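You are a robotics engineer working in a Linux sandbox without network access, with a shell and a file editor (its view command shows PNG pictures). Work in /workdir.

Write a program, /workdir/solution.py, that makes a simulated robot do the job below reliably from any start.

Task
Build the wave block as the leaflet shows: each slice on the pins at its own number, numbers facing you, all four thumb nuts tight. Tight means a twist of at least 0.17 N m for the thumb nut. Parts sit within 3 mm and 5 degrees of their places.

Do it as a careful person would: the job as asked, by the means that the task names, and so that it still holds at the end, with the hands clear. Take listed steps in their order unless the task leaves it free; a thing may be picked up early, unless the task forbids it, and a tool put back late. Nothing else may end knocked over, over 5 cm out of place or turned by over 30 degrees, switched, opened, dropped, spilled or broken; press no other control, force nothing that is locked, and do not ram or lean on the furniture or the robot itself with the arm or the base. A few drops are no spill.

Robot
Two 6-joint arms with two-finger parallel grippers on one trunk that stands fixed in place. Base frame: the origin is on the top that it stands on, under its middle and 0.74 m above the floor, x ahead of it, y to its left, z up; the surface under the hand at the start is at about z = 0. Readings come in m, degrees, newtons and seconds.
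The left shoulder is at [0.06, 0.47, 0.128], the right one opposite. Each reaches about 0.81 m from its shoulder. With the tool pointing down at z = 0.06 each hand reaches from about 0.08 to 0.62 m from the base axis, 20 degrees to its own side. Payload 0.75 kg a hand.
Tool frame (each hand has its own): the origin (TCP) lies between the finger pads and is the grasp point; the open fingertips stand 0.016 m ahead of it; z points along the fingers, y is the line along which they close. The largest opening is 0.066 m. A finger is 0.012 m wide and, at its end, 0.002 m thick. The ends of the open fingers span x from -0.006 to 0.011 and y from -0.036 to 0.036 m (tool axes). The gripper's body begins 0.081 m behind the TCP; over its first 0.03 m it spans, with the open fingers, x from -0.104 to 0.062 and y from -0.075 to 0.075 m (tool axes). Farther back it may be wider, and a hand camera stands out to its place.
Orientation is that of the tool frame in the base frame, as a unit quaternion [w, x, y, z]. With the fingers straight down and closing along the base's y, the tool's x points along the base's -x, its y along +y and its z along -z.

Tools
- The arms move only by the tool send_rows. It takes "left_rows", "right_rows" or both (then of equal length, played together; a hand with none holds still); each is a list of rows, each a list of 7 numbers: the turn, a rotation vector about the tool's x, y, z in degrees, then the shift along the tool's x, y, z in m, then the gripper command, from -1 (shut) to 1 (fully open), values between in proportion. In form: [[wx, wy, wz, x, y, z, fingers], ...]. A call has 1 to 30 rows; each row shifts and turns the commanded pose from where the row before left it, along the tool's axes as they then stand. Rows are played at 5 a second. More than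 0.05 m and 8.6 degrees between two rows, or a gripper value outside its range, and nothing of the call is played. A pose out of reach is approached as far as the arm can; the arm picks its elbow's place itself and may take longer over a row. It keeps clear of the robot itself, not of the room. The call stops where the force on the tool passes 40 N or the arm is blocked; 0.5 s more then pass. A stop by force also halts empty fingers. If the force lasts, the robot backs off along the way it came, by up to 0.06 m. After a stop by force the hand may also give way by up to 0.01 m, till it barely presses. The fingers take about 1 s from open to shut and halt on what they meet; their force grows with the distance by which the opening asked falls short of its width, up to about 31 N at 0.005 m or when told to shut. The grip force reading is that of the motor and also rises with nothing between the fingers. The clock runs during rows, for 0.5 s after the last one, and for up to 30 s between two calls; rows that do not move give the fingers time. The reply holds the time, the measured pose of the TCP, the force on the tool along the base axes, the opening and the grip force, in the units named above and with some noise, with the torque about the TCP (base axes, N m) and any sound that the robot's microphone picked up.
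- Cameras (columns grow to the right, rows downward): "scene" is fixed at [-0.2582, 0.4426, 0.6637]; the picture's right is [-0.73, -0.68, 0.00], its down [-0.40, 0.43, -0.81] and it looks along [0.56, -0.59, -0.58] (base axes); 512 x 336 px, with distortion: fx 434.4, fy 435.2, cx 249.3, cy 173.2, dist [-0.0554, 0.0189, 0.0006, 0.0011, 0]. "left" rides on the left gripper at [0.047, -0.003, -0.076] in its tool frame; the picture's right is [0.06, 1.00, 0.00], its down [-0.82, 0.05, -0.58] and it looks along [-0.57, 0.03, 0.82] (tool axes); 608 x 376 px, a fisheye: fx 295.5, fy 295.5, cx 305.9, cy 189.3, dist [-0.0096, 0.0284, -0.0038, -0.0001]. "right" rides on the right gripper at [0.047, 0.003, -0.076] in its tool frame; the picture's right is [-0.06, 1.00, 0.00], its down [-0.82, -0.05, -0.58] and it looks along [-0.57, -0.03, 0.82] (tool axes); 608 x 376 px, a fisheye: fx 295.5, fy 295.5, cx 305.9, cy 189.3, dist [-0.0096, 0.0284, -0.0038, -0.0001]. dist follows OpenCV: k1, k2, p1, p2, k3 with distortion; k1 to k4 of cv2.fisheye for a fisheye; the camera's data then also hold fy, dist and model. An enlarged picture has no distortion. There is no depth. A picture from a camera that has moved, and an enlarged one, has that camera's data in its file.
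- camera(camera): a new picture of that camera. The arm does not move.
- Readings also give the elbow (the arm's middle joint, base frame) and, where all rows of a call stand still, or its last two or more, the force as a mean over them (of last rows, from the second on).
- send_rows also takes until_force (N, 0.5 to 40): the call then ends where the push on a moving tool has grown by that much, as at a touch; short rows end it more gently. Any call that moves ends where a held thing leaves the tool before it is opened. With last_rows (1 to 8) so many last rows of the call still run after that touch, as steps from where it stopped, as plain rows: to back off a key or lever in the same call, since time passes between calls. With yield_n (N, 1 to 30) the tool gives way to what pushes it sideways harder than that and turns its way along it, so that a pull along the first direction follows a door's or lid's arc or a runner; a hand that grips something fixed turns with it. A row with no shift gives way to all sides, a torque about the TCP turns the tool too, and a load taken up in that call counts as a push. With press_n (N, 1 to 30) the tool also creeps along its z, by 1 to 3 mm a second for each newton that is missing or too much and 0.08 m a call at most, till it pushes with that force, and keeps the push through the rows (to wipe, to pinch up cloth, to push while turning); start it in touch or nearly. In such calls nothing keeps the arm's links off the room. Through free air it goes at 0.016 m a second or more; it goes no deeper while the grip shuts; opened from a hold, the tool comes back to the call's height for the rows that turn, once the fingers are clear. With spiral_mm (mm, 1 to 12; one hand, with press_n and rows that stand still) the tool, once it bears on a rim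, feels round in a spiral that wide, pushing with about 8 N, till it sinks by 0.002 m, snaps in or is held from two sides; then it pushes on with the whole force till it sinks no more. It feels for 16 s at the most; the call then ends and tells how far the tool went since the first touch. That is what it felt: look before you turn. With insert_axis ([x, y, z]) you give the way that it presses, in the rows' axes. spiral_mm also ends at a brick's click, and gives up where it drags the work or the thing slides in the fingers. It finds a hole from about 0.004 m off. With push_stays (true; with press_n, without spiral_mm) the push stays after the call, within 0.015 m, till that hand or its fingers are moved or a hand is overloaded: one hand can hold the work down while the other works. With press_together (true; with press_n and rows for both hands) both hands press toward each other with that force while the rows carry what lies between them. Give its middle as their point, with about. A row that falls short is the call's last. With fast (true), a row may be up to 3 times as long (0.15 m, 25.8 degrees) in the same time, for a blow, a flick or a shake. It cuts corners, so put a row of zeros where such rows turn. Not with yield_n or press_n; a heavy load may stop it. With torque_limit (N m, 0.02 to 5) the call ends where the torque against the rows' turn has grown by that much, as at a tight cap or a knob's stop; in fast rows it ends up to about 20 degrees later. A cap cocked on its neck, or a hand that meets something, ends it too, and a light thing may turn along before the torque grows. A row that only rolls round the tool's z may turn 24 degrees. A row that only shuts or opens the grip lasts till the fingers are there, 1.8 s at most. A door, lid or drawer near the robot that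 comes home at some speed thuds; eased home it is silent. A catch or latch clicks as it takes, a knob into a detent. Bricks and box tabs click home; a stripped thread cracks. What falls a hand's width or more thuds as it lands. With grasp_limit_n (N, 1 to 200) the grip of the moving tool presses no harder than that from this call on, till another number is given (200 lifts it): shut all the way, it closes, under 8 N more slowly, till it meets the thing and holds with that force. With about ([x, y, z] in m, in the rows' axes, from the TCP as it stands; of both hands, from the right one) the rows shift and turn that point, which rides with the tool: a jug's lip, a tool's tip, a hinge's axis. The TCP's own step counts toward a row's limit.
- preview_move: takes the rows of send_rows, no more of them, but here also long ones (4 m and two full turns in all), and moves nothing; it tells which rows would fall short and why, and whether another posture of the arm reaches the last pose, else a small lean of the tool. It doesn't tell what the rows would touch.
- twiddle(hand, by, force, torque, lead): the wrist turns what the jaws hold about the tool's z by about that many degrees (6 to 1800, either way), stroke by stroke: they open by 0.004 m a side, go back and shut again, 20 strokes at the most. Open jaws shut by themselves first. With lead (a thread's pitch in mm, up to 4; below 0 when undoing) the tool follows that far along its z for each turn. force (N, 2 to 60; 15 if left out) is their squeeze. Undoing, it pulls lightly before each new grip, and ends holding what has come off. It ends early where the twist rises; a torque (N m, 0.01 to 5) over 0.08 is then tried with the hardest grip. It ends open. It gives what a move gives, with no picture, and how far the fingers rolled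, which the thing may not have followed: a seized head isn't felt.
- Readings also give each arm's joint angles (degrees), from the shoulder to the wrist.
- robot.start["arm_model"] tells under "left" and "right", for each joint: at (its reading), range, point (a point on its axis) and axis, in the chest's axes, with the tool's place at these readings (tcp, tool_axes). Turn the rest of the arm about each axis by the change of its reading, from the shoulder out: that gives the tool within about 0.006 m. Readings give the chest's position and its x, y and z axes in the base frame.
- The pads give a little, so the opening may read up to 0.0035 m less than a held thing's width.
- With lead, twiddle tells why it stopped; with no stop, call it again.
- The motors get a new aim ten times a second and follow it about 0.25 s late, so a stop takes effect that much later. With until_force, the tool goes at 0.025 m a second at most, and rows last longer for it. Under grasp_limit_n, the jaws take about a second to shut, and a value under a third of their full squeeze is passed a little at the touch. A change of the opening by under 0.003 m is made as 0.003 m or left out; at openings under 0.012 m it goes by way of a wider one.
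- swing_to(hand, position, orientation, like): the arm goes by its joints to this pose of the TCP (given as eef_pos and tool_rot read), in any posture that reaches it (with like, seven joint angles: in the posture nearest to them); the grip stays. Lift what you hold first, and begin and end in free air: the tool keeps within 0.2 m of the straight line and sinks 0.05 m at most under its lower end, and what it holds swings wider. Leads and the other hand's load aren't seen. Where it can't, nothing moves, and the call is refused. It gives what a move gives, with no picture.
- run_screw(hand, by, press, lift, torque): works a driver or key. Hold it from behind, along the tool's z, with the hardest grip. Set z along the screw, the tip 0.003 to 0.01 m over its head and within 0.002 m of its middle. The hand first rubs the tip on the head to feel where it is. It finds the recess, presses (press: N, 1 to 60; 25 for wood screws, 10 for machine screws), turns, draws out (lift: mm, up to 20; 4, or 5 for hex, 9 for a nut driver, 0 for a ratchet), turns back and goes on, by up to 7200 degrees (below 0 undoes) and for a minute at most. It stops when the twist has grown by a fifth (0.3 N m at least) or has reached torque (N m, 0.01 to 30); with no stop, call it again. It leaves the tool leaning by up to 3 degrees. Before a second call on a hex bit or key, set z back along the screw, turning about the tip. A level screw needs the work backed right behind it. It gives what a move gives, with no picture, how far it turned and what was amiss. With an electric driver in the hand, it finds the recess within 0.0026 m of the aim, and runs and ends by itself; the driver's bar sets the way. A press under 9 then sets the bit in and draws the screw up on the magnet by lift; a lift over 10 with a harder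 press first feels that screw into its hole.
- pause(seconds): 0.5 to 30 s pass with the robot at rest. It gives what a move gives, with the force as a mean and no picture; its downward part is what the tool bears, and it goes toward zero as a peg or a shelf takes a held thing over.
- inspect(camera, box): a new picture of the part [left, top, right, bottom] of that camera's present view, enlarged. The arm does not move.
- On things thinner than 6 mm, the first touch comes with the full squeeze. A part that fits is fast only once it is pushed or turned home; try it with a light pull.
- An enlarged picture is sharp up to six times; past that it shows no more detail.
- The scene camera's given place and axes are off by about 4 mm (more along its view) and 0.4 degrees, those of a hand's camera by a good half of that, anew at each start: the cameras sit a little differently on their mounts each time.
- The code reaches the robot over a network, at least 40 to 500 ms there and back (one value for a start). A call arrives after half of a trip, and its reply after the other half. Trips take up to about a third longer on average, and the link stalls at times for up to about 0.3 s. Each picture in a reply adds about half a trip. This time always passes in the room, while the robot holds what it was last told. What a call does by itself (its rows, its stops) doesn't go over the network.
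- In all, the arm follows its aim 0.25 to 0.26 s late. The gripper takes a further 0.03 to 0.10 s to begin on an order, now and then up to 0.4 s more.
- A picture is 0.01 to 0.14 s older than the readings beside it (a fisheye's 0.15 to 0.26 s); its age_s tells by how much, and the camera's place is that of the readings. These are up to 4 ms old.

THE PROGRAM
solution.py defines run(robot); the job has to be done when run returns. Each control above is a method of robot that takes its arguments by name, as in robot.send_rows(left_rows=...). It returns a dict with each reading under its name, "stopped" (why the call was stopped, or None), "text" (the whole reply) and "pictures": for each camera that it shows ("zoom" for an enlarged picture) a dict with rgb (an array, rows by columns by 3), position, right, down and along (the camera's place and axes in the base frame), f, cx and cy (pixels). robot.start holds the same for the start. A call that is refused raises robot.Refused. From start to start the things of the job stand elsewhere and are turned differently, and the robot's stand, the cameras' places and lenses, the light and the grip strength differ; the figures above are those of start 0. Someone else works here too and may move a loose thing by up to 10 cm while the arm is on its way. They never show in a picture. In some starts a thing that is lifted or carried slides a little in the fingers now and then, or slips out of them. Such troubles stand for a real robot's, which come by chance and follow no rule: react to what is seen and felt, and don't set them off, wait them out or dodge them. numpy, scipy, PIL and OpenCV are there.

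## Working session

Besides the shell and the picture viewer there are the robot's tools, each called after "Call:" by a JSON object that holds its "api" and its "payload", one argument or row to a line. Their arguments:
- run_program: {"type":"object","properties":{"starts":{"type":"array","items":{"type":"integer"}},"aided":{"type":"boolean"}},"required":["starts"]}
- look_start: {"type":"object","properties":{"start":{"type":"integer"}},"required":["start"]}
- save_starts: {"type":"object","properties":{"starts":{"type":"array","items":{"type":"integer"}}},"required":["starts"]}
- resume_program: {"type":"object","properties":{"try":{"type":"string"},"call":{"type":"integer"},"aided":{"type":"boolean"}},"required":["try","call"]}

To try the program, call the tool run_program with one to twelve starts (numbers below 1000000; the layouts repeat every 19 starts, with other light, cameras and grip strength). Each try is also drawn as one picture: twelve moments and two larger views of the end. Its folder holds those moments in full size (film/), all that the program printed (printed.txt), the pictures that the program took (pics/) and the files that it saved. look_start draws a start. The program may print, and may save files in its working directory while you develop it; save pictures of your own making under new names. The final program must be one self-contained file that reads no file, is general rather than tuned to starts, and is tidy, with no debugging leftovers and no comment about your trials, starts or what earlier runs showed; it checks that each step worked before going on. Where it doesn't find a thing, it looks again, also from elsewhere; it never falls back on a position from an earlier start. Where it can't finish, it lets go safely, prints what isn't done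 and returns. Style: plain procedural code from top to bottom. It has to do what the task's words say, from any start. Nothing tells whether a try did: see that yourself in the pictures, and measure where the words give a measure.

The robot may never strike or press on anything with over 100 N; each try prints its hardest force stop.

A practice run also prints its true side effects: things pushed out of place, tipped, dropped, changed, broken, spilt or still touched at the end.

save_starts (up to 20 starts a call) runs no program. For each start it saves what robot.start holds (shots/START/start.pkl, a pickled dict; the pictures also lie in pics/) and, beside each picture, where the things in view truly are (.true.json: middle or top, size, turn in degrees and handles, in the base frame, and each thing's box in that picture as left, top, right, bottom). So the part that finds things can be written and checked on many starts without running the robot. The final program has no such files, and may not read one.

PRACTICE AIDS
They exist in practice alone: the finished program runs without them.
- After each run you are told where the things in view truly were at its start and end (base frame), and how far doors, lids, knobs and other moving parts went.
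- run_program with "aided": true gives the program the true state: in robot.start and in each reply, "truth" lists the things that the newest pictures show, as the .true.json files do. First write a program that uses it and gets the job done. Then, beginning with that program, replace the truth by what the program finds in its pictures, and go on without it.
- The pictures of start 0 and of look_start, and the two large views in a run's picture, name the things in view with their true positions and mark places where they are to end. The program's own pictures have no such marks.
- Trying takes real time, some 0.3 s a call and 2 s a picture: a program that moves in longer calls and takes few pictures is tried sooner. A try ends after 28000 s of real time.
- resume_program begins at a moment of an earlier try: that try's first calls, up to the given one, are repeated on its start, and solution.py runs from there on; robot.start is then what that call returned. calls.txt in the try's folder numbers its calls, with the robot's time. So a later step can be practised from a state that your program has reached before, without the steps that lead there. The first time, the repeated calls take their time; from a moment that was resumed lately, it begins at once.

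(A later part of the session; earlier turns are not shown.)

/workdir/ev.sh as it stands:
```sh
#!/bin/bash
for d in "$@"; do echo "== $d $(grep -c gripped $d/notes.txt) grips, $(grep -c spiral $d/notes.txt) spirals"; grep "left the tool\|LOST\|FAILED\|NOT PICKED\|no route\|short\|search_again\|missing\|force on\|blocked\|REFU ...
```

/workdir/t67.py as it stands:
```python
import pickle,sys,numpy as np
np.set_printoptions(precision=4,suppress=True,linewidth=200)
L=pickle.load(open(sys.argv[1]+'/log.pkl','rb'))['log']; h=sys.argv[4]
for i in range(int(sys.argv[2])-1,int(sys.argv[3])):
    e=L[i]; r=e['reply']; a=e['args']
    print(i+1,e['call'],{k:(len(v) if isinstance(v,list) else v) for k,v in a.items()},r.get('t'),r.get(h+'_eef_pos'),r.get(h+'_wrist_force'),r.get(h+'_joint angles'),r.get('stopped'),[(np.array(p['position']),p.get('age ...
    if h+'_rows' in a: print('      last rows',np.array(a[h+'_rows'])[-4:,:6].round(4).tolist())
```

Call:
{"api": "run_program", "payload": {
  "starts": [229,230,231,232,233,234,235,236,237,238,239,240]
}}

```text
start 229: the program ran to its end; ended at 1942 s after 1010 calls; force stops 0; side effects: none; picture: runs/041_start229/film.png
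truly, at the start (base frame, m): contour slice middle [0.442, -0.373, 0.036], turned -99.0 degrees; contour slice middle [0.291, 0.213, 0.039], turned -116.0 degrees; contour slice middle [0.56, -0.416, 0.039], turned -88.0 degrees; contour slice middle [0.444, 0.19, 0.038], turned -91.0 degrees; contour slice middle [0.341, -0.34, 0.035], turned 96.0 degrees; contour slice middle [0.3, 0.113, 0.031], turned -83.0 degrees; contour slice middle [0.622, 0.116, 0.028], turned 30.0 degrees; contour slice middle [0.305, -0.436, 0.029], turned -97.0 degrees; contour slice middle [0.413, 0.15, 0.033], turned -90.0 degrees; contour slice middle [0.259, -0.512, 0.038], turned -95.0 degrees; contour slice middle [0.44, 0.094, 0.043], turned -90.0 degrees; contour slice middle [0.227, -0.371, 0.046], turned -97.0 degrees; spacer block middle [0.47, 0.019, 0.008], turned -28.0 degrees; clamp bar middle [0.399, -0.136, 0.008], turned -90.0 degrees; spacer block middle [0.476, -0.217, 0.008], turned 8.0 degrees; clamp bar middle [0.347, -0.102, 0.008], turned -87.0 degrees
truly, at the end (base frame, m): contour slice middle [0.275, -0.04, 0.05], turned -90.0 degrees; contour slice middle [0.275, -0.059, 0.053], turned -90.0 degrees; contour slice middle [0.275, -0.078, 0.053], turned -90.0 degrees; contour slice middle [0.275, -0.097, 0.052], turned -90.0 degrees; contour slice middle [0.275, -0.116, 0.049], turned -90.0 degrees; contour slice middle [0.275, -0.135, 0.045], turned -90.0 degrees; contour slice middle [0.275, -0.154, 0.042], turned -90.0 degrees; contour slice middle [0.275, -0.173, 0.043], turned -90.0 degrees; contour slice middle [0.275, -0.192, 0.047], turned -90.0 degrees; contour slice middle [0.275, -0.211, 0.052], turned -90.0 degrees; contour slice middle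 [0.275, -0.23, 0.057], turned -90.0 degrees; contour slice middle [0.275, -0.249, 0.06], turned -90.0 degrees; spacer block middle [0.275, 0.005, 0.021], turned -90.0 degrees; clamp bar middle [0.306, -0.144, 0.036], turned -90.0 degrees; spacer block middle [0.276, -0.295, 0.021], turned -89.0 degrees; clamp bar middle [0.244, -0.145, 0.036], turned -90.0 degrees
The wave block is built and its four nuts are tight.
calls 1010 real 1838 cpu 60

start 230: the program ran to its end; ended at 1640 s after 1025 calls; force stops 0; side effects: none; picture: runs/041_start230/film.png
truly, at the start (base frame, m): contour slice middle [0.327, -0.443, 0.036], turned -124.0 degrees; contour slice middle [0.262, 0.236, 0.039], turned -89.0 degrees; contour slice middle [0.466, -0.471, 0.039], turned -95.0 degrees; contour slice middle [0.507, 0.151, 0.038], turned -104.0 degrees; contour slice middle [0.446, -0.35, 0.035], turned -87.0 degrees; contour slice middle [0.227, 0.096, 0.031], turned -108.0 degrees; contour slice middle [0.381, 0.259, 0.028], turned -88.0 degrees; contour slice middle [0.429, -0.428, 0.029], turned -99.0 degrees; contour slice middle [0.254, 0.165, 0.033], turned -120.0 degrees; contour slice middle [0.25, -0.368, 0.038], turned -85.0 degrees; contour slice middle [0.464, 0.104, 0.043], turned -84.0 degrees; contour slice middle [0.35, -0.348, 0.046], turned -104.0 degrees; spacer block middle [0.471, 0.001, 0.008], turned 3.0 degrees; clamp bar middle [0.368, -0.129, 0.008], turned -89.0 degrees; spacer block middle [0.474, -0.258, 0.008], turned 0.0 degrees; clamp bar middle [0.415, -0.133, 0.008], turned -85.0 degrees
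truly, at the end (base frame, m): contour slice middle [0.275, -0.04, 0.05], turned -90.0 degrees; contour slice middle [0.275, -0.059, 0.053], turned -90.0 degrees; contour slice middle [0.275, -0.078, 0.053], turned -90.0 degrees; contour slice middle [0.275, -0.097, 0.052], turned -90.0 degrees; contour slice middle [0.275, -0.116, 0.049], turned -90.0 degrees; contour slice middle [0.275, -0.135, 0.045], turned -90.0 degrees; contour slice middle [0.275, -0.154, 0.042], turned -90.0 degrees; contour slice middle [0.275, -0.173, 0.043], turned -90.0 degrees; contour slice middle [0.275, -0.192, 0.047], turned -90.0 degrees; contour slice middle [0.275, -0.211, 0.052], turned -90.0 degrees; contour slice middle [0.275, -0.23, 0.057], turned -90.0 degrees; contour slice middle [0.275, -0.249, 0.06], turned -90.0 degrees; spacer block middle [0.275, 0.005, 0.021], turned 90.0 degrees; clamp bar middle [0.244, -0.145, 0.036], turned -90.0 degrees; spacer block middle [0.276, -0.294, 0.021], turned 90.0 degrees; clamp bar middle [0.305, -0.145, 0.036], turned -90.0 degrees
The wave block is built and its four nuts are tight.
calls 1025 real 1605 cpu 55

start 231: the program ran to its end; ended at 1712 s after 976 calls; force stops 0; side effects: none; picture: runs/041_start231/film.png
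truly, at the start (base frame, m): contour slice middle [0.234, -0.349, 0.036], turned -108.0 degrees; contour slice middle [0.26, 0.197, 0.039], turned -100.0 degrees; contour slice middle [0.43, -0.48, 0.039], turned -110.0 degrees; contour slice middle [0.42, 0.153, 0.038], turned -93.0 degrees; contour slice middle [0.333, -0.448, 0.035], turned -77.0 degrees; contour slice middle [0.334, 0.061, 0.031], turned -84.0 degrees; contour slice middle [0.538, 0.162, 0.028], turned -121.0 degrees; contour slice middle [0.427, -0.409, 0.029], turned -119.0 degrees; contour slice middle [0.214, 0.092, 0.033], turned -69.0 degrees; contour slice middle [0.234, -0.512, 0.038], turned -87.0 degrees; contour slice middle [0.466, 0.082, 0.043], turned -54.0 degrees; contour slice middle [0.226, -0.424, 0.046], turned -116.0 degrees; spacer block middle [0.473, -0.061, 0.008], turned -14.0 degrees; clamp bar middle [0.353, -0.132, 0.008], turned -93.0 degrees; spacer block middle [0.466, -0.211, 0.008], turned 164.0 degrees; clamp bar middle [0.407, -0.134, 0.008], turned -86.0 degrees
truly, at the end (base frame, m): contour slice middle [0.275, -0.04, 0.05], turned -90.0 degrees; contour slice middle [0.275, -0.059, 0.053], turned -90.0 degrees; contour slice middle [0.275, -0.078, 0.053], turned -90.0 degrees; contour slice middle [0.275, -0.097, 0.052], turned -90.0 degrees; contour slice middle [0.275, -0.116, 0.049], turned -90.0 degrees; contour slice middle [0.275, -0.135, 0.045], turned -90.0 degrees; contour slice middle [0.275, -0.154, 0.042], turned -90.0 degrees; contour slice middle [0.275, -0.173, 0.043], turned -90.0 degrees; contour slice middle [0.275, -0.192, 0.047], turned -90.0 degrees; contour slice middle [0.275, -0.211, 0.052], turned -90.0 degrees; contour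 slice middle [0.275, -0.23, 0.057], turned -90.0 degrees; contour slice middle [0.275, -0.249, 0.06], turned -90.0 degrees; spacer block middle [0.275, 0.006, 0.021], turned -90.0 degrees; clamp bar middle [0.245, -0.144, 0.036], turned -90.0 degrees; spacer block middle [0.274, -0.295, 0.021], turned -90.0 degrees; clamp bar middle [0.305, -0.144, 0.036], turned -90.0 degrees
The wave block is built and its four nuts are tight.
calls 976 real 1731 cpu 97

start 232: the program ran to its end; ended at 1672 s after 931 calls; force stops 0; side effects: none; picture: runs/041_start232/film.png
truly, at the start (base frame, m): contour slice middle [0.293, -0.4, 0.036], turned -74.0 degrees; contour slice middle [0.349, 0.225, 0.039], turned -106.0 degrees; contour slice middle [0.507, -0.481, 0.039], turned -96.0 degrees; contour slice middle [0.445, 0.139, 0.038], turned -109.0 degrees; contour slice middle [0.49, -0.362, 0.035], turned -2.0 degrees; contour slice middle [0.323, 0.135, 0.031], turned -67.0 degrees; contour slice middle [0.54, 0.177, 0.028], turned -154.0 degrees; contour slice middle [0.382, -0.495, 0.029], turned -98.0 degrees; contour slice middle [0.22, 0.066, 0.033], turned -59.0 degrees; contour slice middle [0.248, -0.506, 0.038], turned -75.0 degrees; contour slice middle [0.448, 0.047, 0.043], turned -87.0 degrees; contour slice middle [0.4, -0.378, 0.046], turned -114.0 degrees; spacer block middle [0.472, -0.137, 0.008], turned -10.0 degrees; clamp bar middle [0.374, -0.169, 0.008], turned -87.0 degrees; spacer block middle [0.477, -0.253, 0.008], turned 0.0 degrees; clamp bar middle [0.427, -0.156, 0.008], turned -91.0 degrees
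truly, at the end (base frame, m): contour slice middle [0.275, -0.04, 0.05], turned -90.0 degrees; contour slice middle [0.275, -0.059, 0.053], turned -90.0 degrees; contour slice middle [0.275, -0.078, 0.053], turned -90.0 degrees; contour slice middle [0.275, -0.097, 0.052], turned -90.0 degrees; contour slice middle [0.275, -0.116, 0.049], turned -90.0 degrees; contour slice middle [0.275, -0.135, 0.045], turned -90.0 degrees; contour slice middle [0.275, -0.154, 0.042], turned -90.0 degrees; contour slice middle [0.275, -0.173, 0.043], turned -90.0 degrees; contour slice middle [0.275, -0.192, 0.047], turned -90.0 degrees; contour slice middle [0.275, -0.211, 0.052], turned -90.0 degrees; contour slice middle [0.275, -0.23, 0.057], turned -90.0 degrees; contour slice middle [0.275, -0.249, 0.06], turned -90.0 degrees; spacer block middle [0.276, 0.006, 0.021], turned -90.0 degrees; clamp bar middle [0.244, -0.144, 0.036], turned -90.0 degrees; spacer block middle [0.274, -0.296, 0.021], turned 90.0 degrees; clamp bar middle [0.305, -0.145, 0.036], turned -90.0 degrees
The wave block is built and its four nuts are tight.
calls 931 real 1611 cpu 65

start 233: the program ran to its end; ended at 1741 s after 950 calls; force stops 0; side effects: none; picture: runs/041_start233/film.png
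truly, at the start (base frame, m): contour slice middle [0.328, -0.398, 0.036], turned -80.0 degrees; contour slice middle [0.3, 0.232, 0.039], turned -82.0 degrees; contour slice middle [0.438, -0.506, 0.039], turned -67.0 degrees; contour slice middle [0.433, 0.119, 0.038], turned -98.0 degrees; contour slice middle [0.483, -0.353, 0.035], turned -167.0 degrees; contour slice middle [0.33, 0.071, 0.031], turned 121.0 degrees; contour slice middle [0.405, 0.226, 0.028], turned -153.0 degrees; contour slice middle [0.43, -0.435, 0.029], turned -96.0 degrees; contour slice middle [0.214, 0.1, 0.033], turned -95.0 degrees; contour slice middle [0.307, -0.497, 0.038], turned -79.0 degrees; contour slice middle [0.431, 0.066, 0.043], turned -85.0 degrees; contour slice middle [0.338, -0.348, 0.046], turned -101.0 degrees; spacer block middle [0.352, -0.056, 0.008], turned -172.0 degrees; clamp bar middle [0.177, -0.26, 0.008], turned -87.0 degrees; spacer block middle [0.472, -0.143, 0.008], turned -169.0 degrees; clamp bar middle [0.418, -0.145, 0.008], turned -88.0 degrees
truly, at the end (base frame, m): contour slice middle [0.275, -0.04, 0.05], turned -90.0 degrees; contour slice middle [0.275, -0.059, 0.053], turned -90.0 degrees; contour slice middle [0.275, -0.078, 0.053], turned -90.0 degrees; contour slice middle [0.275, -0.097, 0.052], turned -90.0 degrees; contour slice middle [0.275, -0.116, 0.049], turned -90.0 degrees; contour slice middle [0.275, -0.135, 0.045], turned -90.0 degrees; contour slice middle [0.275, -0.155, 0.042], turned -90.0 degrees; contour slice middle [0.275, -0.174, 0.043], turned -90.0 degrees; contour slice middle [0.275, -0.192, 0.047], turned -90.0 degrees; contour slice middle [0.275, -0.211, 0.052], turned -90.0 degrees; contour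 slice middle [0.275, -0.23, 0.057], turned -90.0 degrees; contour slice middle [0.275, -0.249, 0.06], turned -90.0 degrees; spacer block middle [0.275, 0.006, 0.021], turned 90.0 degrees; clamp bar middle [0.245, -0.144, 0.036], turned -90.0 degrees; spacer block middle [0.275, -0.296, 0.021], turned -90.0 degrees; clamp bar middle [0.305, -0.144, 0.036], turned -90.0 degrees
The wave block is built and its four nuts are tight.
calls 950 real 1693 cpu 60

start 234: the program ran to its end; ended at 1517 s after 874 calls; force stops 0; side effects: none; picture: runs/041_start234/film.png
truly, at the start (base frame, m): contour slice middle [0.284, -0.419, 0.036], turned -56.0 degrees; contour slice middle [0.383, 0.23, 0.039], turned -60.0 degrees; contour slice middle [0.437, -0.506, 0.039], turned -78.0 degrees; contour slice middle [0.436, 0.162, 0.038], turned -115.0 degrees; contour slice middle [0.443, -0.341, 0.035], turned -75.0 degrees; contour slice middle [0.253, 0.062, 0.031], turned 111.0 degrees; contour slice middle [0.488, 0.288, 0.028], turned 136.0 degrees; contour slice middle [0.428, -0.42, 0.029], turned -104.0 degrees; contour slice middle [0.252, 0.124, 0.033], turned -107.0 degrees; contour slice middle [0.333, -0.473, 0.038], turned -92.0 degrees; contour slice middle [0.504, 0.097, 0.043], turned -84.0 degrees; contour slice middle [0.297, -0.352, 0.046], turned -79.0 degrees; spacer block middle [0.459, -0.076, 0.008], turned -26.0 degrees; clamp bar middle [0.359, -0.153, 0.008], turned -89.0 degrees; spacer block middle [0.472, -0.195, 0.008], turned 10.0 degrees; clamp bar middle [0.403, -0.108, 0.008], turned -89.0 degrees
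truly, at the end (base frame, m): contour slice middle [0.275, -0.04, 0.05], turned -90.0 degrees; contour slice middle [0.275, -0.059, 0.053], turned -90.0 degrees; contour slice middle [0.275, -0.078, 0.053], turned -90.0 degrees; contour slice middle [0.275, -0.097, 0.052], turned -90.0 degrees; contour slice middle [0.275, -0.116, 0.049], turned -90.0 degrees; contour slice middle [0.275, -0.135, 0.045], turned -90.0 degrees; contour slice middle [0.275, -0.154, 0.042], turned -90.0 degrees; contour slice middle [0.275, -0.173, 0.043], turned -90.0 degrees; contour slice middle [0.275, -0.192, 0.047], turned -90.0 degrees; contour slice middle [0.275, -0.211, 0.052], turned -90.0 degrees; contour slice middle [0.275, -0.23, 0.057], turned -90.0 degrees; contour slice middle [0.275, -0.249, 0.06], turned -89.0 degrees; spacer block middle [0.276, 0.006, 0.021], turned -90.0 degrees; clamp bar middle [0.245, -0.145, 0.036], turned -90.0 degrees; spacer block middle [0.274, -0.295, 0.021], turned -90.0 degrees; clamp bar middle [0.306, -0.145, 0.036], turned -90.0 degrees
The wave block is built and its four nuts are tight.
calls 874 real 1548 cpu 59

start 235: the program ran to its end; ended at 1609 s after 940 calls; force stops 0; side effects: none; picture: runs/041_start235/film.png
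truly, at the start (base frame, m): contour slice middle [0.318, -0.493, 0.036], turned -102.0 degrees; contour slice middle [0.206, 0.164, 0.039], turned -91.0 degrees; contour slice middle [0.423, -0.536, 0.039], turned -76.0 degrees; contour slice middle [0.505, 0.093, 0.038], turned -92.0 degrees; contour slice middle [0.428, -0.379, 0.035], turned 95.0 degrees; contour slice middle [0.319, 0.04, 0.031], turned -120.0 degrees; contour slice middle [0.369, 0.129, 0.028], turned -123.0 degrees; contour slice middle [0.503, -0.474, 0.029], turned 82.0 degrees; contour slice middle [0.212, 0.019, 0.033], turned -93.0 degrees; contour slice middle [0.258, -0.552, 0.038], turned -98.0 degrees; contour slice middle [0.466, 0.027, 0.043], turned -76.0 degrees; contour slice middle [0.324, -0.44, 0.046], turned -97.0 degrees; spacer block middle [0.471, -0.078, 0.008], turned 12.0 degrees; clamp bar middle [0.358, -0.167, 0.008], turned -87.0 degrees; spacer block middle [0.467, -0.194, 0.008], turned 8.0 degrees; clamp bar middle [0.4, -0.159, 0.008], turned -89.0 degrees
truly, at the end (base frame, m): contour slice middle [0.275, -0.09, 0.05], turned -90.0 degrees; contour slice middle [0.275, -0.109, 0.053], turned -90.0 degrees; contour slice middle [0.275, -0.128, 0.053], turned -90.0 degrees; contour slice middle [0.275, -0.147, 0.052], turned -90.0 degrees; contour slice middle [0.275, -0.166, 0.049], turned -90.0 degrees; contour slice middle [0.275, -0.185, 0.045], turned -90.0 degrees; contour slice middle [0.275, -0.204, 0.042], turned -90.0 degrees; contour slice middle [0.275, -0.223, 0.043], turned -90.0 degrees; contour slice middle [0.275, -0.242, 0.047], turned -90.0 degrees; contour slice middle [0.275, -0.261, 0.052], turned -90.0 degrees; contour slice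 middle [0.275, -0.28, 0.057], turned -90.0 degrees; contour slice middle [0.275, -0.299, 0.06], turned -90.0 degrees; spacer block middle [0.275, -0.045, 0.021], turned 90.0 degrees; clamp bar middle [0.244, -0.194, 0.036], turned -90.0 degrees; spacer block middle [0.276, -0.345, 0.021], turned -90.0 degrees; clamp bar middle [0.305, -0.195, 0.036], turned -90.0 degrees
The wave block is built and its four nuts are tight.
calls 940 real 1636 cpu 75

start 236: the program ran to its end; ended at 1613 s after 947 calls; force stops 0; side effects: none; picture: runs/041_start236/film.png
truly, at the start (base frame, m): contour slice middle [0.259, -0.437, 0.036], turned -115.0 degrees; contour slice middle [0.275, 0.193, 0.039], turned -68.0 degrees; contour slice middle [0.538, -0.463, 0.039], turned -116.0 degrees; contour slice middle [0.449, 0.128, 0.038], turned -73.0 degrees; contour slice middle [0.48, -0.392, 0.035], turned -90.0 degrees; contour slice middle [0.311, 0.078, 0.031], turned -73.0 degrees; contour slice middle [0.473, 0.213, 0.028], turned 16.0 degrees; contour slice middle [0.408, -0.434, 0.029], turned -92.0 degrees; contour slice middle [0.256, 0.133, 0.033], turned -90.0 degrees; contour slice middle [0.357, -0.48, 0.038], turned -73.0 degrees; contour slice middle [0.459, 0.017, 0.043], turned -67.0 degrees; contour slice middle [0.276, -0.375, 0.046], turned -89.0 degrees; spacer block middle [0.427, -0.108, 0.008], turned -8.0 degrees; clamp bar middle [0.382, -0.121, 0.008], turned -89.0 degrees; spacer block middle [0.382, -0.338, 0.008], turned 120.0 degrees; clamp bar middle [0.143, -0.153, 0.008], turned -74.0 degrees
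truly, at the end (base frame, m): contour slice middle [0.275, -0.04, 0.05], turned -90.0 degrees; contour slice middle [0.275, -0.059, 0.053], turned -90.0 degrees; contour slice middle [0.275, -0.078, 0.053], turned -90.0 degrees; contour slice middle [0.275, -0.097, 0.052], turned -90.0 degrees; contour slice middle [0.275, -0.116, 0.049], turned -90.0 degrees; contour slice middle [0.275, -0.135, 0.045], turned -90.0 degrees; contour slice middle [0.275, -0.154, 0.042], turned -90.0 degrees; contour slice middle [0.275, -0.173, 0.043], turned -90.0 degrees; contour slice middle [0.275, -0.192, 0.047], turned -90.0 degrees; contour slice middle [0.275, -0.211, 0.052], turned -90.0 degrees; contour slice middle [0.275, -0.23, 0.057], turned -90.0 degrees; contour slice middle [0.275, -0.25, 0.06], turned -90.0 degrees; spacer block middle [0.276, 0.006, 0.021], turned -90.0 degrees; clamp bar middle [0.306, -0.145, 0.036], turned -90.0 degrees; spacer block middle [0.275, -0.296, 0.021], turned 90.0 degrees; clamp bar middle [0.244, -0.145, 0.036], turned -90.0 degrees
The wave block is built and its four nuts are tight.
calls 947 real 1593 cpu 57

start 237: the program ran to its end; ended at 1859 s after 984 calls; force stops 0; side effects: none; picture: runs/041_start237/film.png
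truly, at the start (base frame, m): contour slice middle [0.276, -0.45, 0.036], turned -91.0 degrees; contour slice middle [0.242, 0.239, 0.039], turned -109.0 degrees; contour slice middle [0.487, -0.503, 0.039], turned -82.0 degrees; contour slice middle [0.48, 0.127, 0.038], turned -80.0 degrees; contour slice middle [0.428, -0.381, 0.035], turned -93.0 degrees; contour slice middle [0.388, 0.049, 0.031], turned -2.0 degrees; contour slice middle [0.472, 0.243, 0.028], turned -39.0 degrees; contour slice middle [0.584, -0.433, 0.029], turned 81.0 degrees; contour slice middle [0.231, 0.092, 0.033], turned -104.0 degrees; contour slice middle [0.435, -0.429, 0.038], turned -101.0 degrees; contour slice middle [0.466, 0.067, 0.043], turned -108.0 degrees; contour slice middle [0.31, -0.384, 0.046], turned -95.0 degrees; spacer block middle [0.475, -0.073, 0.008], turned -7.0 degrees; clamp bar middle [0.346, -0.184, 0.008], turned -85.0 degrees; spacer block middle [0.451, -0.262, 0.008], turned 170.0 degrees; clamp bar middle [0.407, -0.186, 0.008], turned -89.0 degrees
truly, at the end (base frame, m): contour slice middle [0.275, -0.04, 0.05], turned -90.0 degrees; contour slice middle [0.275, -0.059, 0.053], turned -90.0 degrees; contour slice middle [0.275, -0.078, 0.053], turned -90.0 degrees; contour slice middle [0.275, -0.098, 0.052], turned -90.0 degrees; contour slice middle [0.275, -0.116, 0.049], turned -90.0 degrees; contour slice middle [0.275, -0.136, 0.045], turned -90.0 degrees; contour slice middle [0.275, -0.155, 0.042], turned -90.0 degrees; contour slice middle [0.275, -0.173, 0.043], turned -90.0 degrees; contour slice middle [0.275, -0.193, 0.047], turned -90.0 degrees; contour slice middle [0.275, -0.211, 0.052], turned -90.0 degrees; contour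 slice middle [0.275, -0.231, 0.057], turned -90.0 degrees; contour slice middle [0.275, -0.249, 0.06], turned -90.0 degrees; spacer block middle [0.275, 0.005, 0.021], turned -89.0 degrees; clamp bar middle [0.245, -0.144, 0.036], turned -90.0 degrees; spacer block middle [0.275, -0.296, 0.021], turned 90.0 degrees; clamp bar middle [0.306, -0.144, 0.036], turned -90.0 degrees
The wave block is built and its four nuts are tight.
calls 984 real 1868 cpu 96

start 238: the program ran to its end; ended at 1937 s after 1014 calls; force stops 0; side effects: none; picture: runs/041_start238/film.png
truly, at the start (base frame, m): contour slice middle [0.226, -0.366, 0.036], turned -106.0 degrees; contour slice middle [0.456, 0.101, 0.039], turned -95.0 degrees; contour slice middle [0.544, -0.464, 0.039], turned -124.0 degrees; contour slice middle [0.313, 0.217, 0.038], turned -66.0 degrees; contour slice middle [0.454, -0.369, 0.035], turned -85.0 degrees; contour slice middle [0.341, 0.077, 0.031], turned 138.0 degrees; contour slice middle [0.477, 0.217, 0.028], turned 144.0 degrees; contour slice middle [0.44, -0.44, 0.029], turned -91.0 degrees; contour slice middle [0.305, 0.157, 0.033], turned -88.0 degrees; contour slice middle [0.357, -0.509, 0.038], turned -73.0 degrees; contour slice middle [0.429, 0.054, 0.043], turned -101.0 degrees; contour slice middle [0.34, -0.389, 0.046], turned -78.0 degrees; spacer block middle [0.485, -0.09, 0.008], turned -3.0 degrees; clamp bar middle [0.351, -0.177, 0.008], turned -94.0 degrees; spacer block middle [0.461, -0.296, 0.008], turned 179.0 degrees; clamp bar middle [0.417, -0.173, 0.008], turned -92.0 degrees
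truly, at the end (base frame, m): contour slice middle [0.275, -0.04, 0.05], turned -90.0 degrees; contour slice middle [0.275, -0.059, 0.053], turned -90.0 degrees; contour slice middle [0.275, -0.078, 0.053], turned -90.0 degrees; contour slice middle [0.275, -0.097, 0.052], turned -90.0 degrees; contour slice middle [0.275, -0.116, 0.049], turned -90.0 degrees; contour slice middle [0.275, -0.135, 0.045], turned -90.0 degrees; contour slice middle [0.275, -0.154, 0.042], turned -90.0 degrees; contour slice middle [0.275, -0.173, 0.043], turned -90.0 degrees; contour slice middle [0.275, -0.192, 0.047], turned -90.0 degrees; contour slice middle [0.275, -0.211, 0.052], turned -90.0 degrees; contour slice middle [0.275, -0.23, 0.057], turned -90.0 degrees; contour slice middle [0.275, -0.249, 0.06], turned -90.0 degrees; spacer block middle [0.276, 0.006, 0.021], turned -90.0 degrees; clamp bar middle [0.245, -0.145, 0.036], turned -90.0 degrees; spacer block middle [0.275, -0.295, 0.021], turned 90.0 degrees; clamp bar middle [0.305, -0.145, 0.036], turned -90.0 degrees
The wave block is built and its four nuts are tight.
calls 1014 real 1788 cpu 58

start 239: the program ran to its end; ended at 1649 s after 988 calls; force stops 1, the hardest at 40 N; side effects: none; picture: runs/041_start239/film.png
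truly, at the start (base frame, m): contour slice middle [0.295, -0.504, 0.036], turned -111.0 degrees; contour slice middle [0.364, 0.167, 0.039], turned -102.0 degrees; contour slice middle [0.525, -0.531, 0.039], turned -73.0 degrees; contour slice middle [0.455, 0.079, 0.038], turned -102.0 degrees; contour slice middle [0.439, -0.413, 0.035], turned 106.0 degrees; contour slice middle [0.262, 0.021, 0.031], turned -96.0 degrees; contour slice middle [0.503, 0.173, 0.028], turned -147.0 degrees; contour slice middle [0.43, -0.467, 0.029], turned -92.0 degrees; contour slice middle [0.329, 0.082, 0.033], turned -101.0 degrees; contour slice middle [0.415, -0.558, 0.038], turned -86.0 degrees; contour slice middle [0.459, 0.023, 0.043], turned -84.0 degrees; contour slice middle [0.335, -0.416, 0.046], turned -90.0 degrees; spacer block middle [0.463, -0.101, 0.008], turned -3.0 degrees; clamp bar middle [0.347, -0.227, 0.008], turned -95.0 degrees; spacer block middle [0.464, -0.278, 0.008], turned 0.0 degrees; clamp bar middle [0.408, -0.181, 0.008], turned 97.0 degrees
truly, at the end (base frame, m): contour slice middle [0.275, -0.091, 0.05], turned -90.0 degrees; contour slice middle [0.275, -0.109, 0.053], turned -90.0 degrees; contour slice middle [0.275, -0.128, 0.053], turned -90.0 degrees; contour slice middle [0.275, -0.147, 0.052], turned -90.0 degrees; contour slice middle [0.275, -0.166, 0.049], turned -90.0 degrees; contour slice middle [0.275, -0.185, 0.045], turned -90.0 degrees; contour slice middle [0.275, -0.204, 0.042], turned -90.0 degrees; contour slice middle [0.275, -0.223, 0.043], turned -90.0 degrees; contour slice middle [0.275, -0.242, 0.047], turned -90.0 degrees; contour slice middle [0.275, -0.261, 0.052], turned -90.0 degrees; contour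 slice middle [0.275, -0.28, 0.057], turned -90.0 degrees; contour slice middle [0.275, -0.299, 0.06], turned -91.0 degrees; spacer block middle [0.274, -0.045, 0.021], turned 90.0 degrees; clamp bar middle [0.244, -0.195, 0.036], turned -90.0 degrees; spacer block middle [0.275, -0.346, 0.021], turned -90.0 degrees; clamp bar middle [0.306, -0.194, 0.036], turned 90.0 degrees
The wave block is built and its four nuts are tight.
calls 988 real 1766 cpu 106

start 240: the program ran to its end; ended at 1581 s after 919 calls; force stops 0; side effects: none; picture: runs/041_start240/film.png
truly, at the start (base frame, m): contour slice middle [0.335, -0.439, 0.036], turned -87.0 degrees; contour slice middle [0.318, 0.224, 0.039], turned -53.0 degrees; contour slice middle [0.452, -0.505, 0.039], turned -81.0 degrees; contour slice middle [0.499, 0.138, 0.038], turned -105.0 degrees; contour slice middle [0.438, -0.423, 0.035], turned -100.0 degrees; contour slice middle [0.252, 0.089, 0.031], turned -106.0 degrees; contour slice middle [0.421, 0.247, 0.028], turned -102.0 degrees; contour slice middle [0.519, -0.424, 0.029], turned 171.0 degrees; contour slice middle [0.214, 0.184, 0.033], turned -100.0 degrees; contour slice middle [0.334, -0.496, 0.038], turned -63.0 degrees; contour slice middle [0.47, 0.041, 0.043], turned -102.0 degrees; contour slice middle [0.333, -0.375, 0.046], turned -93.0 degrees; spacer block middle [0.474, -0.073, 0.008], turned -147.0 degrees; clamp bar middle [0.355, -0.184, 0.008], turned -93.0 degrees; spacer block middle [0.48, -0.26, 0.008], turned -21.0 degrees; clamp bar middle [0.402, -0.123, 0.008], turned -92.0 degrees
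truly, at the end (base frame, m): contour slice middle [0.275, -0.04, 0.05], turned -90.0 degrees; contour slice middle [0.275, -0.059, 0.053], turned -90.0 degrees; contour slice middle [0.275, -0.078, 0.053], turned -90.0 degrees; contour slice middle [0.275, -0.097, 0.052], turned -90.0 degrees; contour slice middle [0.275, -0.116, 0.049], turned -90.0 degrees; contour slice middle [0.275, -0.135, 0.045], turned -90.0 degrees; contour slice middle [0.275, -0.154, 0.042], turned -90.0 degrees; contour slice middle [0.275, -0.173, 0.043], turned -90.0 degrees; contour slice middle [0.275, -0.192, 0.047], turned -90.0 degrees; contour slice middle [0.275, -0.211, 0.052], turned -90.0 degrees; contour slice middle [0.275, -0.23, 0.057], turned -90.0 degrees; contour slice middle [0.275, -0.249, 0.06], turned -90.0 degrees; spacer block middle [0.276, 0.004, 0.021], turned -90.0 degrees; clamp bar middle [0.245, -0.146, 0.036], turned -90.0 degrees; spacer block middle [0.275, -0.296, 0.021], turned 90.0 degrees; clamp bar middle [0.305, -0.145, 0.036], turned -90.0 degrees
The wave block is built and its four nuts are tight.
calls 919 real 1545 cpu 81
```

```bash
cd /workdir; N=14 W=150 ./ev.sh runs/041_* 2>&1 | grep -v "\[56\]\|as much as was asked" | head -100; grep -c aslant runs/041_*/notes.txt; grep "big miss" runs/041_*/notes.txt; grep -n "stopped" runs/041_start239/notes.txt
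```

```text
== runs/041_start229 30 grips, 1 spirals
== runs/041_start230 30 grips, 3 spirals
[206] NOT PICKED slice 7 False
== runs/041_start231 31 grips, 0 spirals
[366] search_again [0.1 0. ] False 4 [('a nut', 0, [0.042, 0.07], 0.7)]
== runs/041_start232 28 grips, 0 spirals
[729] NOT PICKED a nut True
[738] search_again [ 0.22 -0.38] False 4 [('a nut', 0, [0.272, -0.356], 0.78)]
== runs/041_start233 29 grips, 1 spirals
== runs/041_start234 26 grips, 1 spirals
== runs/041_start235 27 grips, 1 spirals
[463] no route right [ 0.3  -0.34  0.11] [ 0.03 -0.15  0.06]
[463] NOT PICKED a nut False
== runs/041_start236 29 grips, 0 spirals
== runs/041_start237 30 grips, 0 spirals
[584] NOT PICKED a nut True
[592] search_again [ 0.19 -0.34] False 4 [('a nut', 0, [0.232, -0.402], 0.71)]
== runs/041_start238 29 grips, 3 spirals
== runs/041_start239 28 grips, 4 spirals
[65] search_again [ 0.33 -0.42] False 4 [('slice 12', 0, [0.331, -0.416], 0.71)]
[479] missing {'bar': 0} [[ 0.26  0.32]
[684] stopped: stopped in row 4 (left hand): the force on the tool passed its limit at 40 N 
== runs/041_start240 27 grips, 0 spirals
[66] search_again [ 0.33 -0.44] False 4 [('slice 1', 0, [0.331, -0.438], 0.81)]
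runs/041_start229/notes.txt:0
runs/041_start230/notes.txt:0
runs/041_start231/notes.txt:0
runs/041_start232/notes.txt:0
runs/041_start233/notes.txt:0
runs/041_start234/notes.txt:0
runs/041_start235/notes.txt:0
runs/041_start236/notes.txt:0
runs/041_start237/notes.txt:0
runs/041_start238/notes.txt:0
runs/041_start239/notes.txt:0
runs/041_start240/notes.txt:0
runs/041_start238/notes.txt:[796] big miss left [ 0.25  1.14 -3.39 -0.41  0.74  0.81] [ 5.7 -0.2  2.9]
runs/041_start238/notes.txt:[985] big miss left [ 0.59  1.85 -4.04 -0.59  1.8   0.73] [ 6.5 -1.3  3.8]
runs/041_start239/notes.txt:[753] big miss left [ 0.06  2.47 -5.04  0.04  2.73 -0.01] [-7.9 15.  -3.9]
runs/041_start239/notes.txt:[945] big miss left [ 0.67  1.76 -3.04 -0.15  1.4   0.68] [-6.9 15.5 -3.1]
runs/041_start240/notes.txt:[312] big miss right [ 0.01 -2.39  5.14  0.06 -2.39 -0.58] [ 2.7  2.1 -3.7]
runs/041_start240/notes.txt:[314] big miss right [-0.01  1.87 -3.49 -0.04  1.59  0.6 ] [-2.9 -2.  -3.1]
315:[349] stopped: stopped in row 3 (right hand): it sank and bears again, or is held from two sides; the commanded pose is now the measured one
426:[460] stopped: stopped in row 3 (left hand): it sank and bears again, or is held from two sides; the commanded pose is now the measured one
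428:[461] stopped: stopped in row 3 (right hand): it sank and bears again, or is held from two sides; the commanded pose is now the measured one
497:[530] stopped: stopped in row 5 (right hand): the torque grew by the amount asked; the commanded pose is now the measured one
625:[655] stopped: stopped in row 4 (right hand): the torque grew by the amount asked; the commanded pose is now the measured one
656:[684] stopped: stopped in row 4 (left hand): the force on the tool passed its limit at 40 N (the readings are from after the stop); the commanded pose is now the mea
665:[693] stopped: stopped in row 2 (left hand): the force on the tool changed by as much as was asked; the commanded pose now lies on the row's line, as far along as th
703:[738] stopped: stopped in row 4 (left hand): the torque grew by the amount asked; the commanded pose is now the measured one
862:[900] stopped: stopped in row 4 (right hand): the torque grew by the amount asked; the commanded pose is now the measured one
```

```bash
cd /workdir && ls && wc -l src/*.py && awk -F'[][]' '$2>=665 && $2<=700' runs/041_start239/notes.txt | cut -c1-220
```

```text
an1.py
an2.py
an3.py
base0.py
build.py
cal1.pkl
cal1.py
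cal2.py
cal3.pkl
cal3.py
cal4.py
cal5.py
dev.py
dev0.py
devlog.py
digits.pkl
e1.py
e2.py
e3.py
e4.py
e5.py
ed1.py
ed2.py
ed3.py
ed4.py
ed5.py
ed6.py
ed7.py
ed8.py
ed9.py
ev.sh
geo1.py
geo2.pkl
geo2.py
geo3.py
geo4.py
geo5.py
geo6.py
geo7.py
mc
mc.py
mc2.py
mc_bar.txt
mc_nut.txt
mc_old
mc_slice.txt
mc_spacer.txt
mode.txt
mont.py
o1.txt
o2.txt
pics
probeB.pkl
resume_from.txt
runs
shots
solution.py
src
src_old1
src_old2
src_old3
src_old4
src_old5
src_old6
src_old7
src_old8
src_old9
st1.py
start0
sub.py
t1.py
t10.py
t11.py
t12.py
t13.py
t14.py
t15.py
t16.py
t17.py
t18.py
t19.py
t2.py
t20.py
t21.py
t22.py
t23.py
t24.py
t25.py
t26.py
t27.py
t28.py
t29.py
t3.py
t30.py
t31.py
t32.py
t33.py
t34.py
t35.py
t36.py
t37.py
t38.py
t39.py
t4.py
t40.py
t41.py
t42.py
t43.py
t44.py
t45.py
t46.py
t47.py
t48.py
t49.py
t5.py
t50.py
t51.py
t52.py
t53.py
t54.py
t55.py
t56.py
t57.py
t58.py
t59.py
t6.py
t60.py
t61.pkl
t61.py
t62.py
t63.py
t64.py
t65.py
t66.py
t67.py
t68.py
t69.py
t7.py
t70.py
t71.py
t72.py
t73.py
t74.py
t8.py
t9.py
unused.py
v
v.png
x1.py
x10.py
x11.py
x12.py
x13.py
x14.py
x15.py
x16.py
x17.py
x2.py
x3.py
x4.py
x5.py
x6.py
x7.py
x8.py
x9.py
     8 src/00_head.py
   118 src/05_constants.py
   115 src/10_geometry.py
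   220 src/20_shapes.py
   101 src/30_fit.py
   203 src/40_arm.py
   251 src/45_room.py
   142 src/50_camera.py
   300 src/60_find.py
   343 src/70_plan.py
   302 src/75_handle.py
   138 src/80_nuts.py
   105 src/85_recover.py
   183 src/89_job.py
  2529 total
[667]   plate [ 0.53 -0.47 -0.79 -0.2  -0.17  0.1 ] 0.66 428
[667]   seated a nut [0.18 0.08 0.24 0.03 0.59 0.04] 0.76 79
[667] checkpoint tightened
[667] checkpoint nut1
[667] plan a nut [0.16 0.17] cost 3.20 seat [ 0.3  -0.05] [('left', 0, 0, 24)]
[670]   refit a nut [ 0.32 -1.22  0.3 ] 0.20 0.61 80 80
[671]    settle 0 [ 1.47 -0.45  1.35] 0.37
[672]    settle 1 [-0.21  0.54 -1.91] 0.40
[674]   refit a nut [-0.11 -0.36  0.56] 0.01 0.72 79 79
[674]    settle 0 [ 0.02 -1.37  2.98] 0.22
[675]    settle 1 [ 0.38 -1.46  0.54] 0.34
[676]    settle 2 [-0.7   0.31 -0.96] 0.19
[677] gripped a nut left 22.40 24.00 [-1.16  0.81 -1.17 -0.12 -0.16 -0.24]
[677] nut left stroke 135 [-63.7   50.08  41.77  -2.23  88.12 -60.51]
[678]    settle 0 [-3.35  0.18  3.86] 0.53
[679]    settle 1 [-0.83  0.06 -0.65] 0.45
[681]   hold [ 0.76 -1.72  1.16  1.32  0.04  0.02] 0.82 57 [0 0 0]
[681]   plate [ 0.17  0.36 -0.77  0.01  0.15  0.08] 0.62 187
[682]   off [ -0.56  -0.64 -16.87  -0.09  -0.16   0.34]
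[683]   off [ -0.12  -1.38 -13.05   0.37  -0.06   0.04]
[684] stopped: stopped in row 4 (left hand): the force on the tool passed its limit at 40 N (the readings are from after the stop); the commanded pose is now the mea
[684]   enter [ 0.48 -4.5   9.   -3.9 ]
[686]    settle 0 [ 0.34 -0.23  0.9 ] 0.27
[688]   hold [ 0.18 -0.31 -0.3  -0.1   0.09  0.01] 0.82 59 [0 0 0]
[688]   plate [-0.11  1.08 -0.73  0.13  0.22  0.4 ] 0.63 301
[689]   off [ -1.73   0.28 -17.29   0.11  -0.23  -0.04]
[690]   off [ -0.23  -0.6  -12.59   0.01   0.11  -0.13]
[691]   enter [-1.38 -4.    6.   -4.7 ]
[692]   spiral 1182.70 tool went since the first touch: [0.0, 0.0003, -0.0014] chest position: [0.
[693] stopped: stopped in row 2 (left hand): the force on the tool changed by as much as was asked; the commanded pose now lies on the row's line, as far along as th
[696]   pulled 0.19 [-0.77 -0.26 -0.81] [-0.14 -0.57  4.77] [ -6.7  12.1 -19. ] 0.02
[696] checkpoint threaded
[697]    settle 0 [2.73 1.47 6.88] 2.48
[698]    settle 1 [-0.96  0.06 -2.61] 0.53
[699]    settle 2 [ 0.15  0.64 -2.5 ] 0.31
[700]    settle 3 [ 0.02 -0.64  1.38] 0.47
```

```bash
cd /workdir && python3 t67.py runs/041_start239 676 696 left | cut -c1-260
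```

```text
676 send_rows {'left_rows': 2} 1146.5 [0.1627, 0.17, 0.018] [2.3, -7.3, -1.5] [70.0, 6.8, 0.0, 125.4, 2.3, 47.9, -3.6] None []
      last rows [[-0.2296, -1.2999, 0.3716, -0.0015, -0.0011, -0.0082], [0.0, 0.0, 0.0, 0.0, 0.0, 0.0]]
677 send_rows {'left_rows': 1} 1147.6 [0.1623, 0.1706, 0.0178] [1.9, -3.9, -0.3] [70.1, 6.7, 0.0, 125.5, 2.3, 47.9, -3.6] None []
      last rows [[0.0, 0.0, 0.0, 0.0, 0.0, 0.0]]
678 send_rows {'left_rows': 14} 1151.1 [0.3004, -0.0428, 0.1086] [-7.0, 12.5, -2.6] [64.1, 50.2, 0.0, 33.4, 2.2, 96.6, 61.3] None []
      last rows [[0.0469, -0.0385, -6.9255, -0.0174, -0.0081, -0.0008], [0.0386, -0.0358, -6.8832, -0.0141, -0.0073, -0.0072], [0.0302, -0.0366, -6.9114, -0.0115, -0.0056, -0.0006], [0.0, 0.0, 0.0, 0.0, 0.0, 0.0]]
679 send_rows {'left_rows': 2} 1152.1 [0.3029, -0.0429, 0.1041] [2.6, -5.9, 2.7] [63.8, 50.2, 0.0, 34.1, 2.4, 95.6, 61.0] None []
      last rows [[-0.2143, 0.3724, 0.5437, -0.0009, 0.0008, 0.006], [0.0, 0.0, 0.0, 0.0, 0.0, 0.0]]
680 send_rows {'left_rows': 5} 1153.7 [0.3026, -0.0424, 0.0837] [8.5, -18.0, 2.1] [63.8, 49.9, 0.0, 38.7, 2.4, 91.7, 60.6] None []
      last rows [[2.184, -1.2056, -0.0431, 0.0007, -0.0018, -0.0107], [0.0, 0.0, 0.0, 0.0, 0.0, 0.0], [0.0, 0.0, 0.0, 0.0, 0.0, 0.0], [0.0, 0.0, 0.0, 0.0, 0.0, 0.0]]
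681 camera {'camera': 'left'} None None None None None [(array([ 0.2581, -0.0404,  0.1609]), 0.213)]
682 send_rows {'left_rows': 3} 1155.1 [0.3018, -0.0437, 0.0771] [9.2, -18.9, 0.6] [64.4, 49.0, 0.0, 41.6, 1.2, 88.8, 61.0] None []
      last rows [[0.0047, -0.7481, -0.0866, 0.0018, -0.0006, 0.004], [0.1508, -0.6535, -0.1028, 0.0004, -0.0003, 0.004], [0.0, 0.0, 0.0, 0.0, 0.0, 0.0]]
683 send_rows {'left_rows': 2} 1156.1 [0.3014, -0.0443, 0.0733] [8.0, -17.9, 0.3] [64.4, 48.6, 0.0, 43.0, 1.5, 87.3, 61.2] None []
      last rows [[0.1904, 0.3389, -0.4955, -0.0014, 0.0012, 0.0046], [0.0, 0.0, 0.0, 0.0, 0.0, 0.0]]
684 send_rows {'left_rows': 4} 1157.5 [0.3011, -0.0427, 0.0693] [-4.5, 9.0, -3.9] [64.4, 48.6, 0.0, 43.8, 1.3, 86.9, 61.4] stopped in row 4 (left hand): the force on the tool passed its limit at 40 N (the readings are from after the stop); the commanded pose i
      last rows [[-1.6032, 0.6608, 0.2351, 0.0011, 0.0017, 0.0196], [-0.166, 0.0523, -0.0238, -0.0, 0.0005, 0.0033], [-0.1636, 0.051, -0.0235, -0.0, 0.0005, 0.0033], [-0.1615, 0.0497, -0.0233, -0.0, 0.0005, 0.0033]]
685 send_rows {'left_rows': 3} 1158.7 [0.3005, -0.0419, 0.0755] [-4.8, 7.3, -3.5] [64.3, 48.6, 0.0, 42.7, 1.4, 88.4, 61.4] None []
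      last rows [[0.8753, -0.4631, 0.0781, -0.0006, -0.0015, -0.0156], [-0.4682, 0.2498, 0.0277, 0.0002, 0.0004, -0.0007], [0.0, 0.0, 0.0, 0.0, 0.0, 0.0]]
686 send_rows {'left_rows': 5} 1160.3 [0.3019, -0.0431, 0.0964] [8.1, -17.7, 2.6] [64.3, 48.8, 0.0, 38.3, 1.4, 92.1, 60.8] None []
      last rows [[-0.5804, 0.3075, -0.0088, 0.0002, 0.0004, 0.0005], [0.9461, -0.504, -0.0179, 0.0002, -0.0, -0.0108], [1.447, -0.6175, 0.3509, -0.0016, -0.0005, -0.0108], [0.0, 0.0, 0.0, 0.0, 0.0, 0.0]]
687 send_rows {'left_rows': 4} 1161.7 [0.3001, -0.0421, 0.0813] [8.4, -17.9, 0.9] [64.3, 48.0, 0.0, 42.6, 1.7, 88.6, 61.0] None []
      last rows [[0.0956, 0.0863, -0.4385, 0.0012, -0.0001, 0.0138], [0.0, 0.0, 0.0, 0.0, 0.0, 0.0], [0.0, 0.0, 0.0, 0.0, 0.0, 0.0], [0.0, 0.0, 0.0, 0.0, 0.0, 0.0]]
688 camera {'camera': 'left'} None None None None None [(array([ 0.2541, -0.0394,  0.1576]), 0.209)]
689 send_rows {'left_rows': 2} 1162.9 [0.3024, -0.0426, 0.0781] [-5.8, 11.9, -1.2] [64.3, 48.6, 0.0, 42.1, 1.0, 88.5, 61.6] None []
      last rows [[-2.2074, 0.406, -0.3177, 0.0001, -0.0, 0.0269], [0.0, 0.0, 0.0, 0.0, 0.0, 0.0]]
690 send_rows {'left_rows': 2} 1163.9 [0.301, -0.0434, 0.0734] [1.8, -3.9, 2.8] [64.4, 49.0, 0.0, 42.3, 1.4, 88.2, 61.6] None []
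      last rows [[-0.5563, 0.7351, 0.0102, 0.0026, 0.002, 0.009], [0.0, 0.0, 0.0, 0.0, 0.0, 0.0]]
691 send_rows {'left_rows': 4} 1165.3 [0.3014, -0.0429, 0.068] [-4.0, 6.0, -4.7] [64.4, 48.8, 0.0, 43.7, 1.2, 86.9, 61.6] None []
      last rows [[1.5974, -1.0367, -0.0062, -0.0023, -0.0009, -0.017], [-0.0962, 0.0209, 0.0176, 0.0, 0.0003, 0.0034], [-0.092, 0.0186, 0.0179, 0.0, 0.0003, 0.0034], [-0.0881, 0.0165, 0.0182, 0.0, 0.0003, 0.0033]]
692 send_rows {'left_rows': 3, 'press_n': 6, 'spiral_mm': 3.0, 'insert_axis': 3} 1182.7 [0.3015, -0.0426, 0.0663] [2.2, -6.8, 11.9] [64.4, 47.4, 0.0, 46.7, 1.2, 84.2, 61.4] None []
      last rows [[0.0, 0.0, 0.0, 0.0, 0.0, 0.0], [0.0, 0.0, 0.0, 0.0, 0.0, 0.0], [0.0, 0.0, 0.0, 0.0, 0.0, 0.0]]
693 send_rows {'left_rows': 3, 'until_force': 0.5} 1183.6 [0.3015, -0.0426, 0.0664] [-2.8, 5.4, -3.5] [64.3, 47.4, 0.0, 46.7, 1.3, 84.1, 61.3] stopped in row 2 (left hand): the force on the tool changed by as much as was asked; the commanded pose now lies on t
      last rows [[0.0, 0.0, 0.0, 0.0, 0.0001, 0.002], [0.0, 0.0, 0.0, 0.0, 0.0001, 0.002], [0.0, 0.0, 0.0, 0.0, 0.0001, 0.002]]
694 send_rows {'left_rows': 1} 1184.4 [0.3015, -0.0426, 0.0663] [-1.5, 1.1, 2.4] [64.3, 47.4, 0.0, 46.7, 1.3, 84.1, 61.3] None []
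      last rows [[-0.4538, 0.2373, -0.0175, 0.0006, 0.0013, 0.0059]]
695 send_rows {'left_rows': 13} 1187.5 [0.3071, -0.0405, 0.0656] [-0.1, 7.8, -4.8] [63.9, 47.3, 0.0, 47.0, 0.8, 83.6, -72.9] None []
      last rows [[0.0, 0.0, 11.25, 0.0, 0.0, 0.0], [0.0, 0.0, 11.25, 0.0, 0.0, 0.0], [0.0, 0.0, 11.25, 0.0, 0.0, 0.0], [0.0, 0.0, 11.25, 0.0, 0.0, 0.0]]
696 send_rows {'left_rows': 2} 1188.5 [0.307, -0.0406, 0.0658] [-6.7, 12.1, -19.0] [63.9, 47.6, 0.0, 46.4, 0.8, 84.3, -73.1] None []
      last rows [[-1.7558, -0.1593, -1.1133, 0.0044, 0.0054, -0.0182], [0.104, 0.0324, 0.015, 0.0, -0.0, -0.0019]]
```

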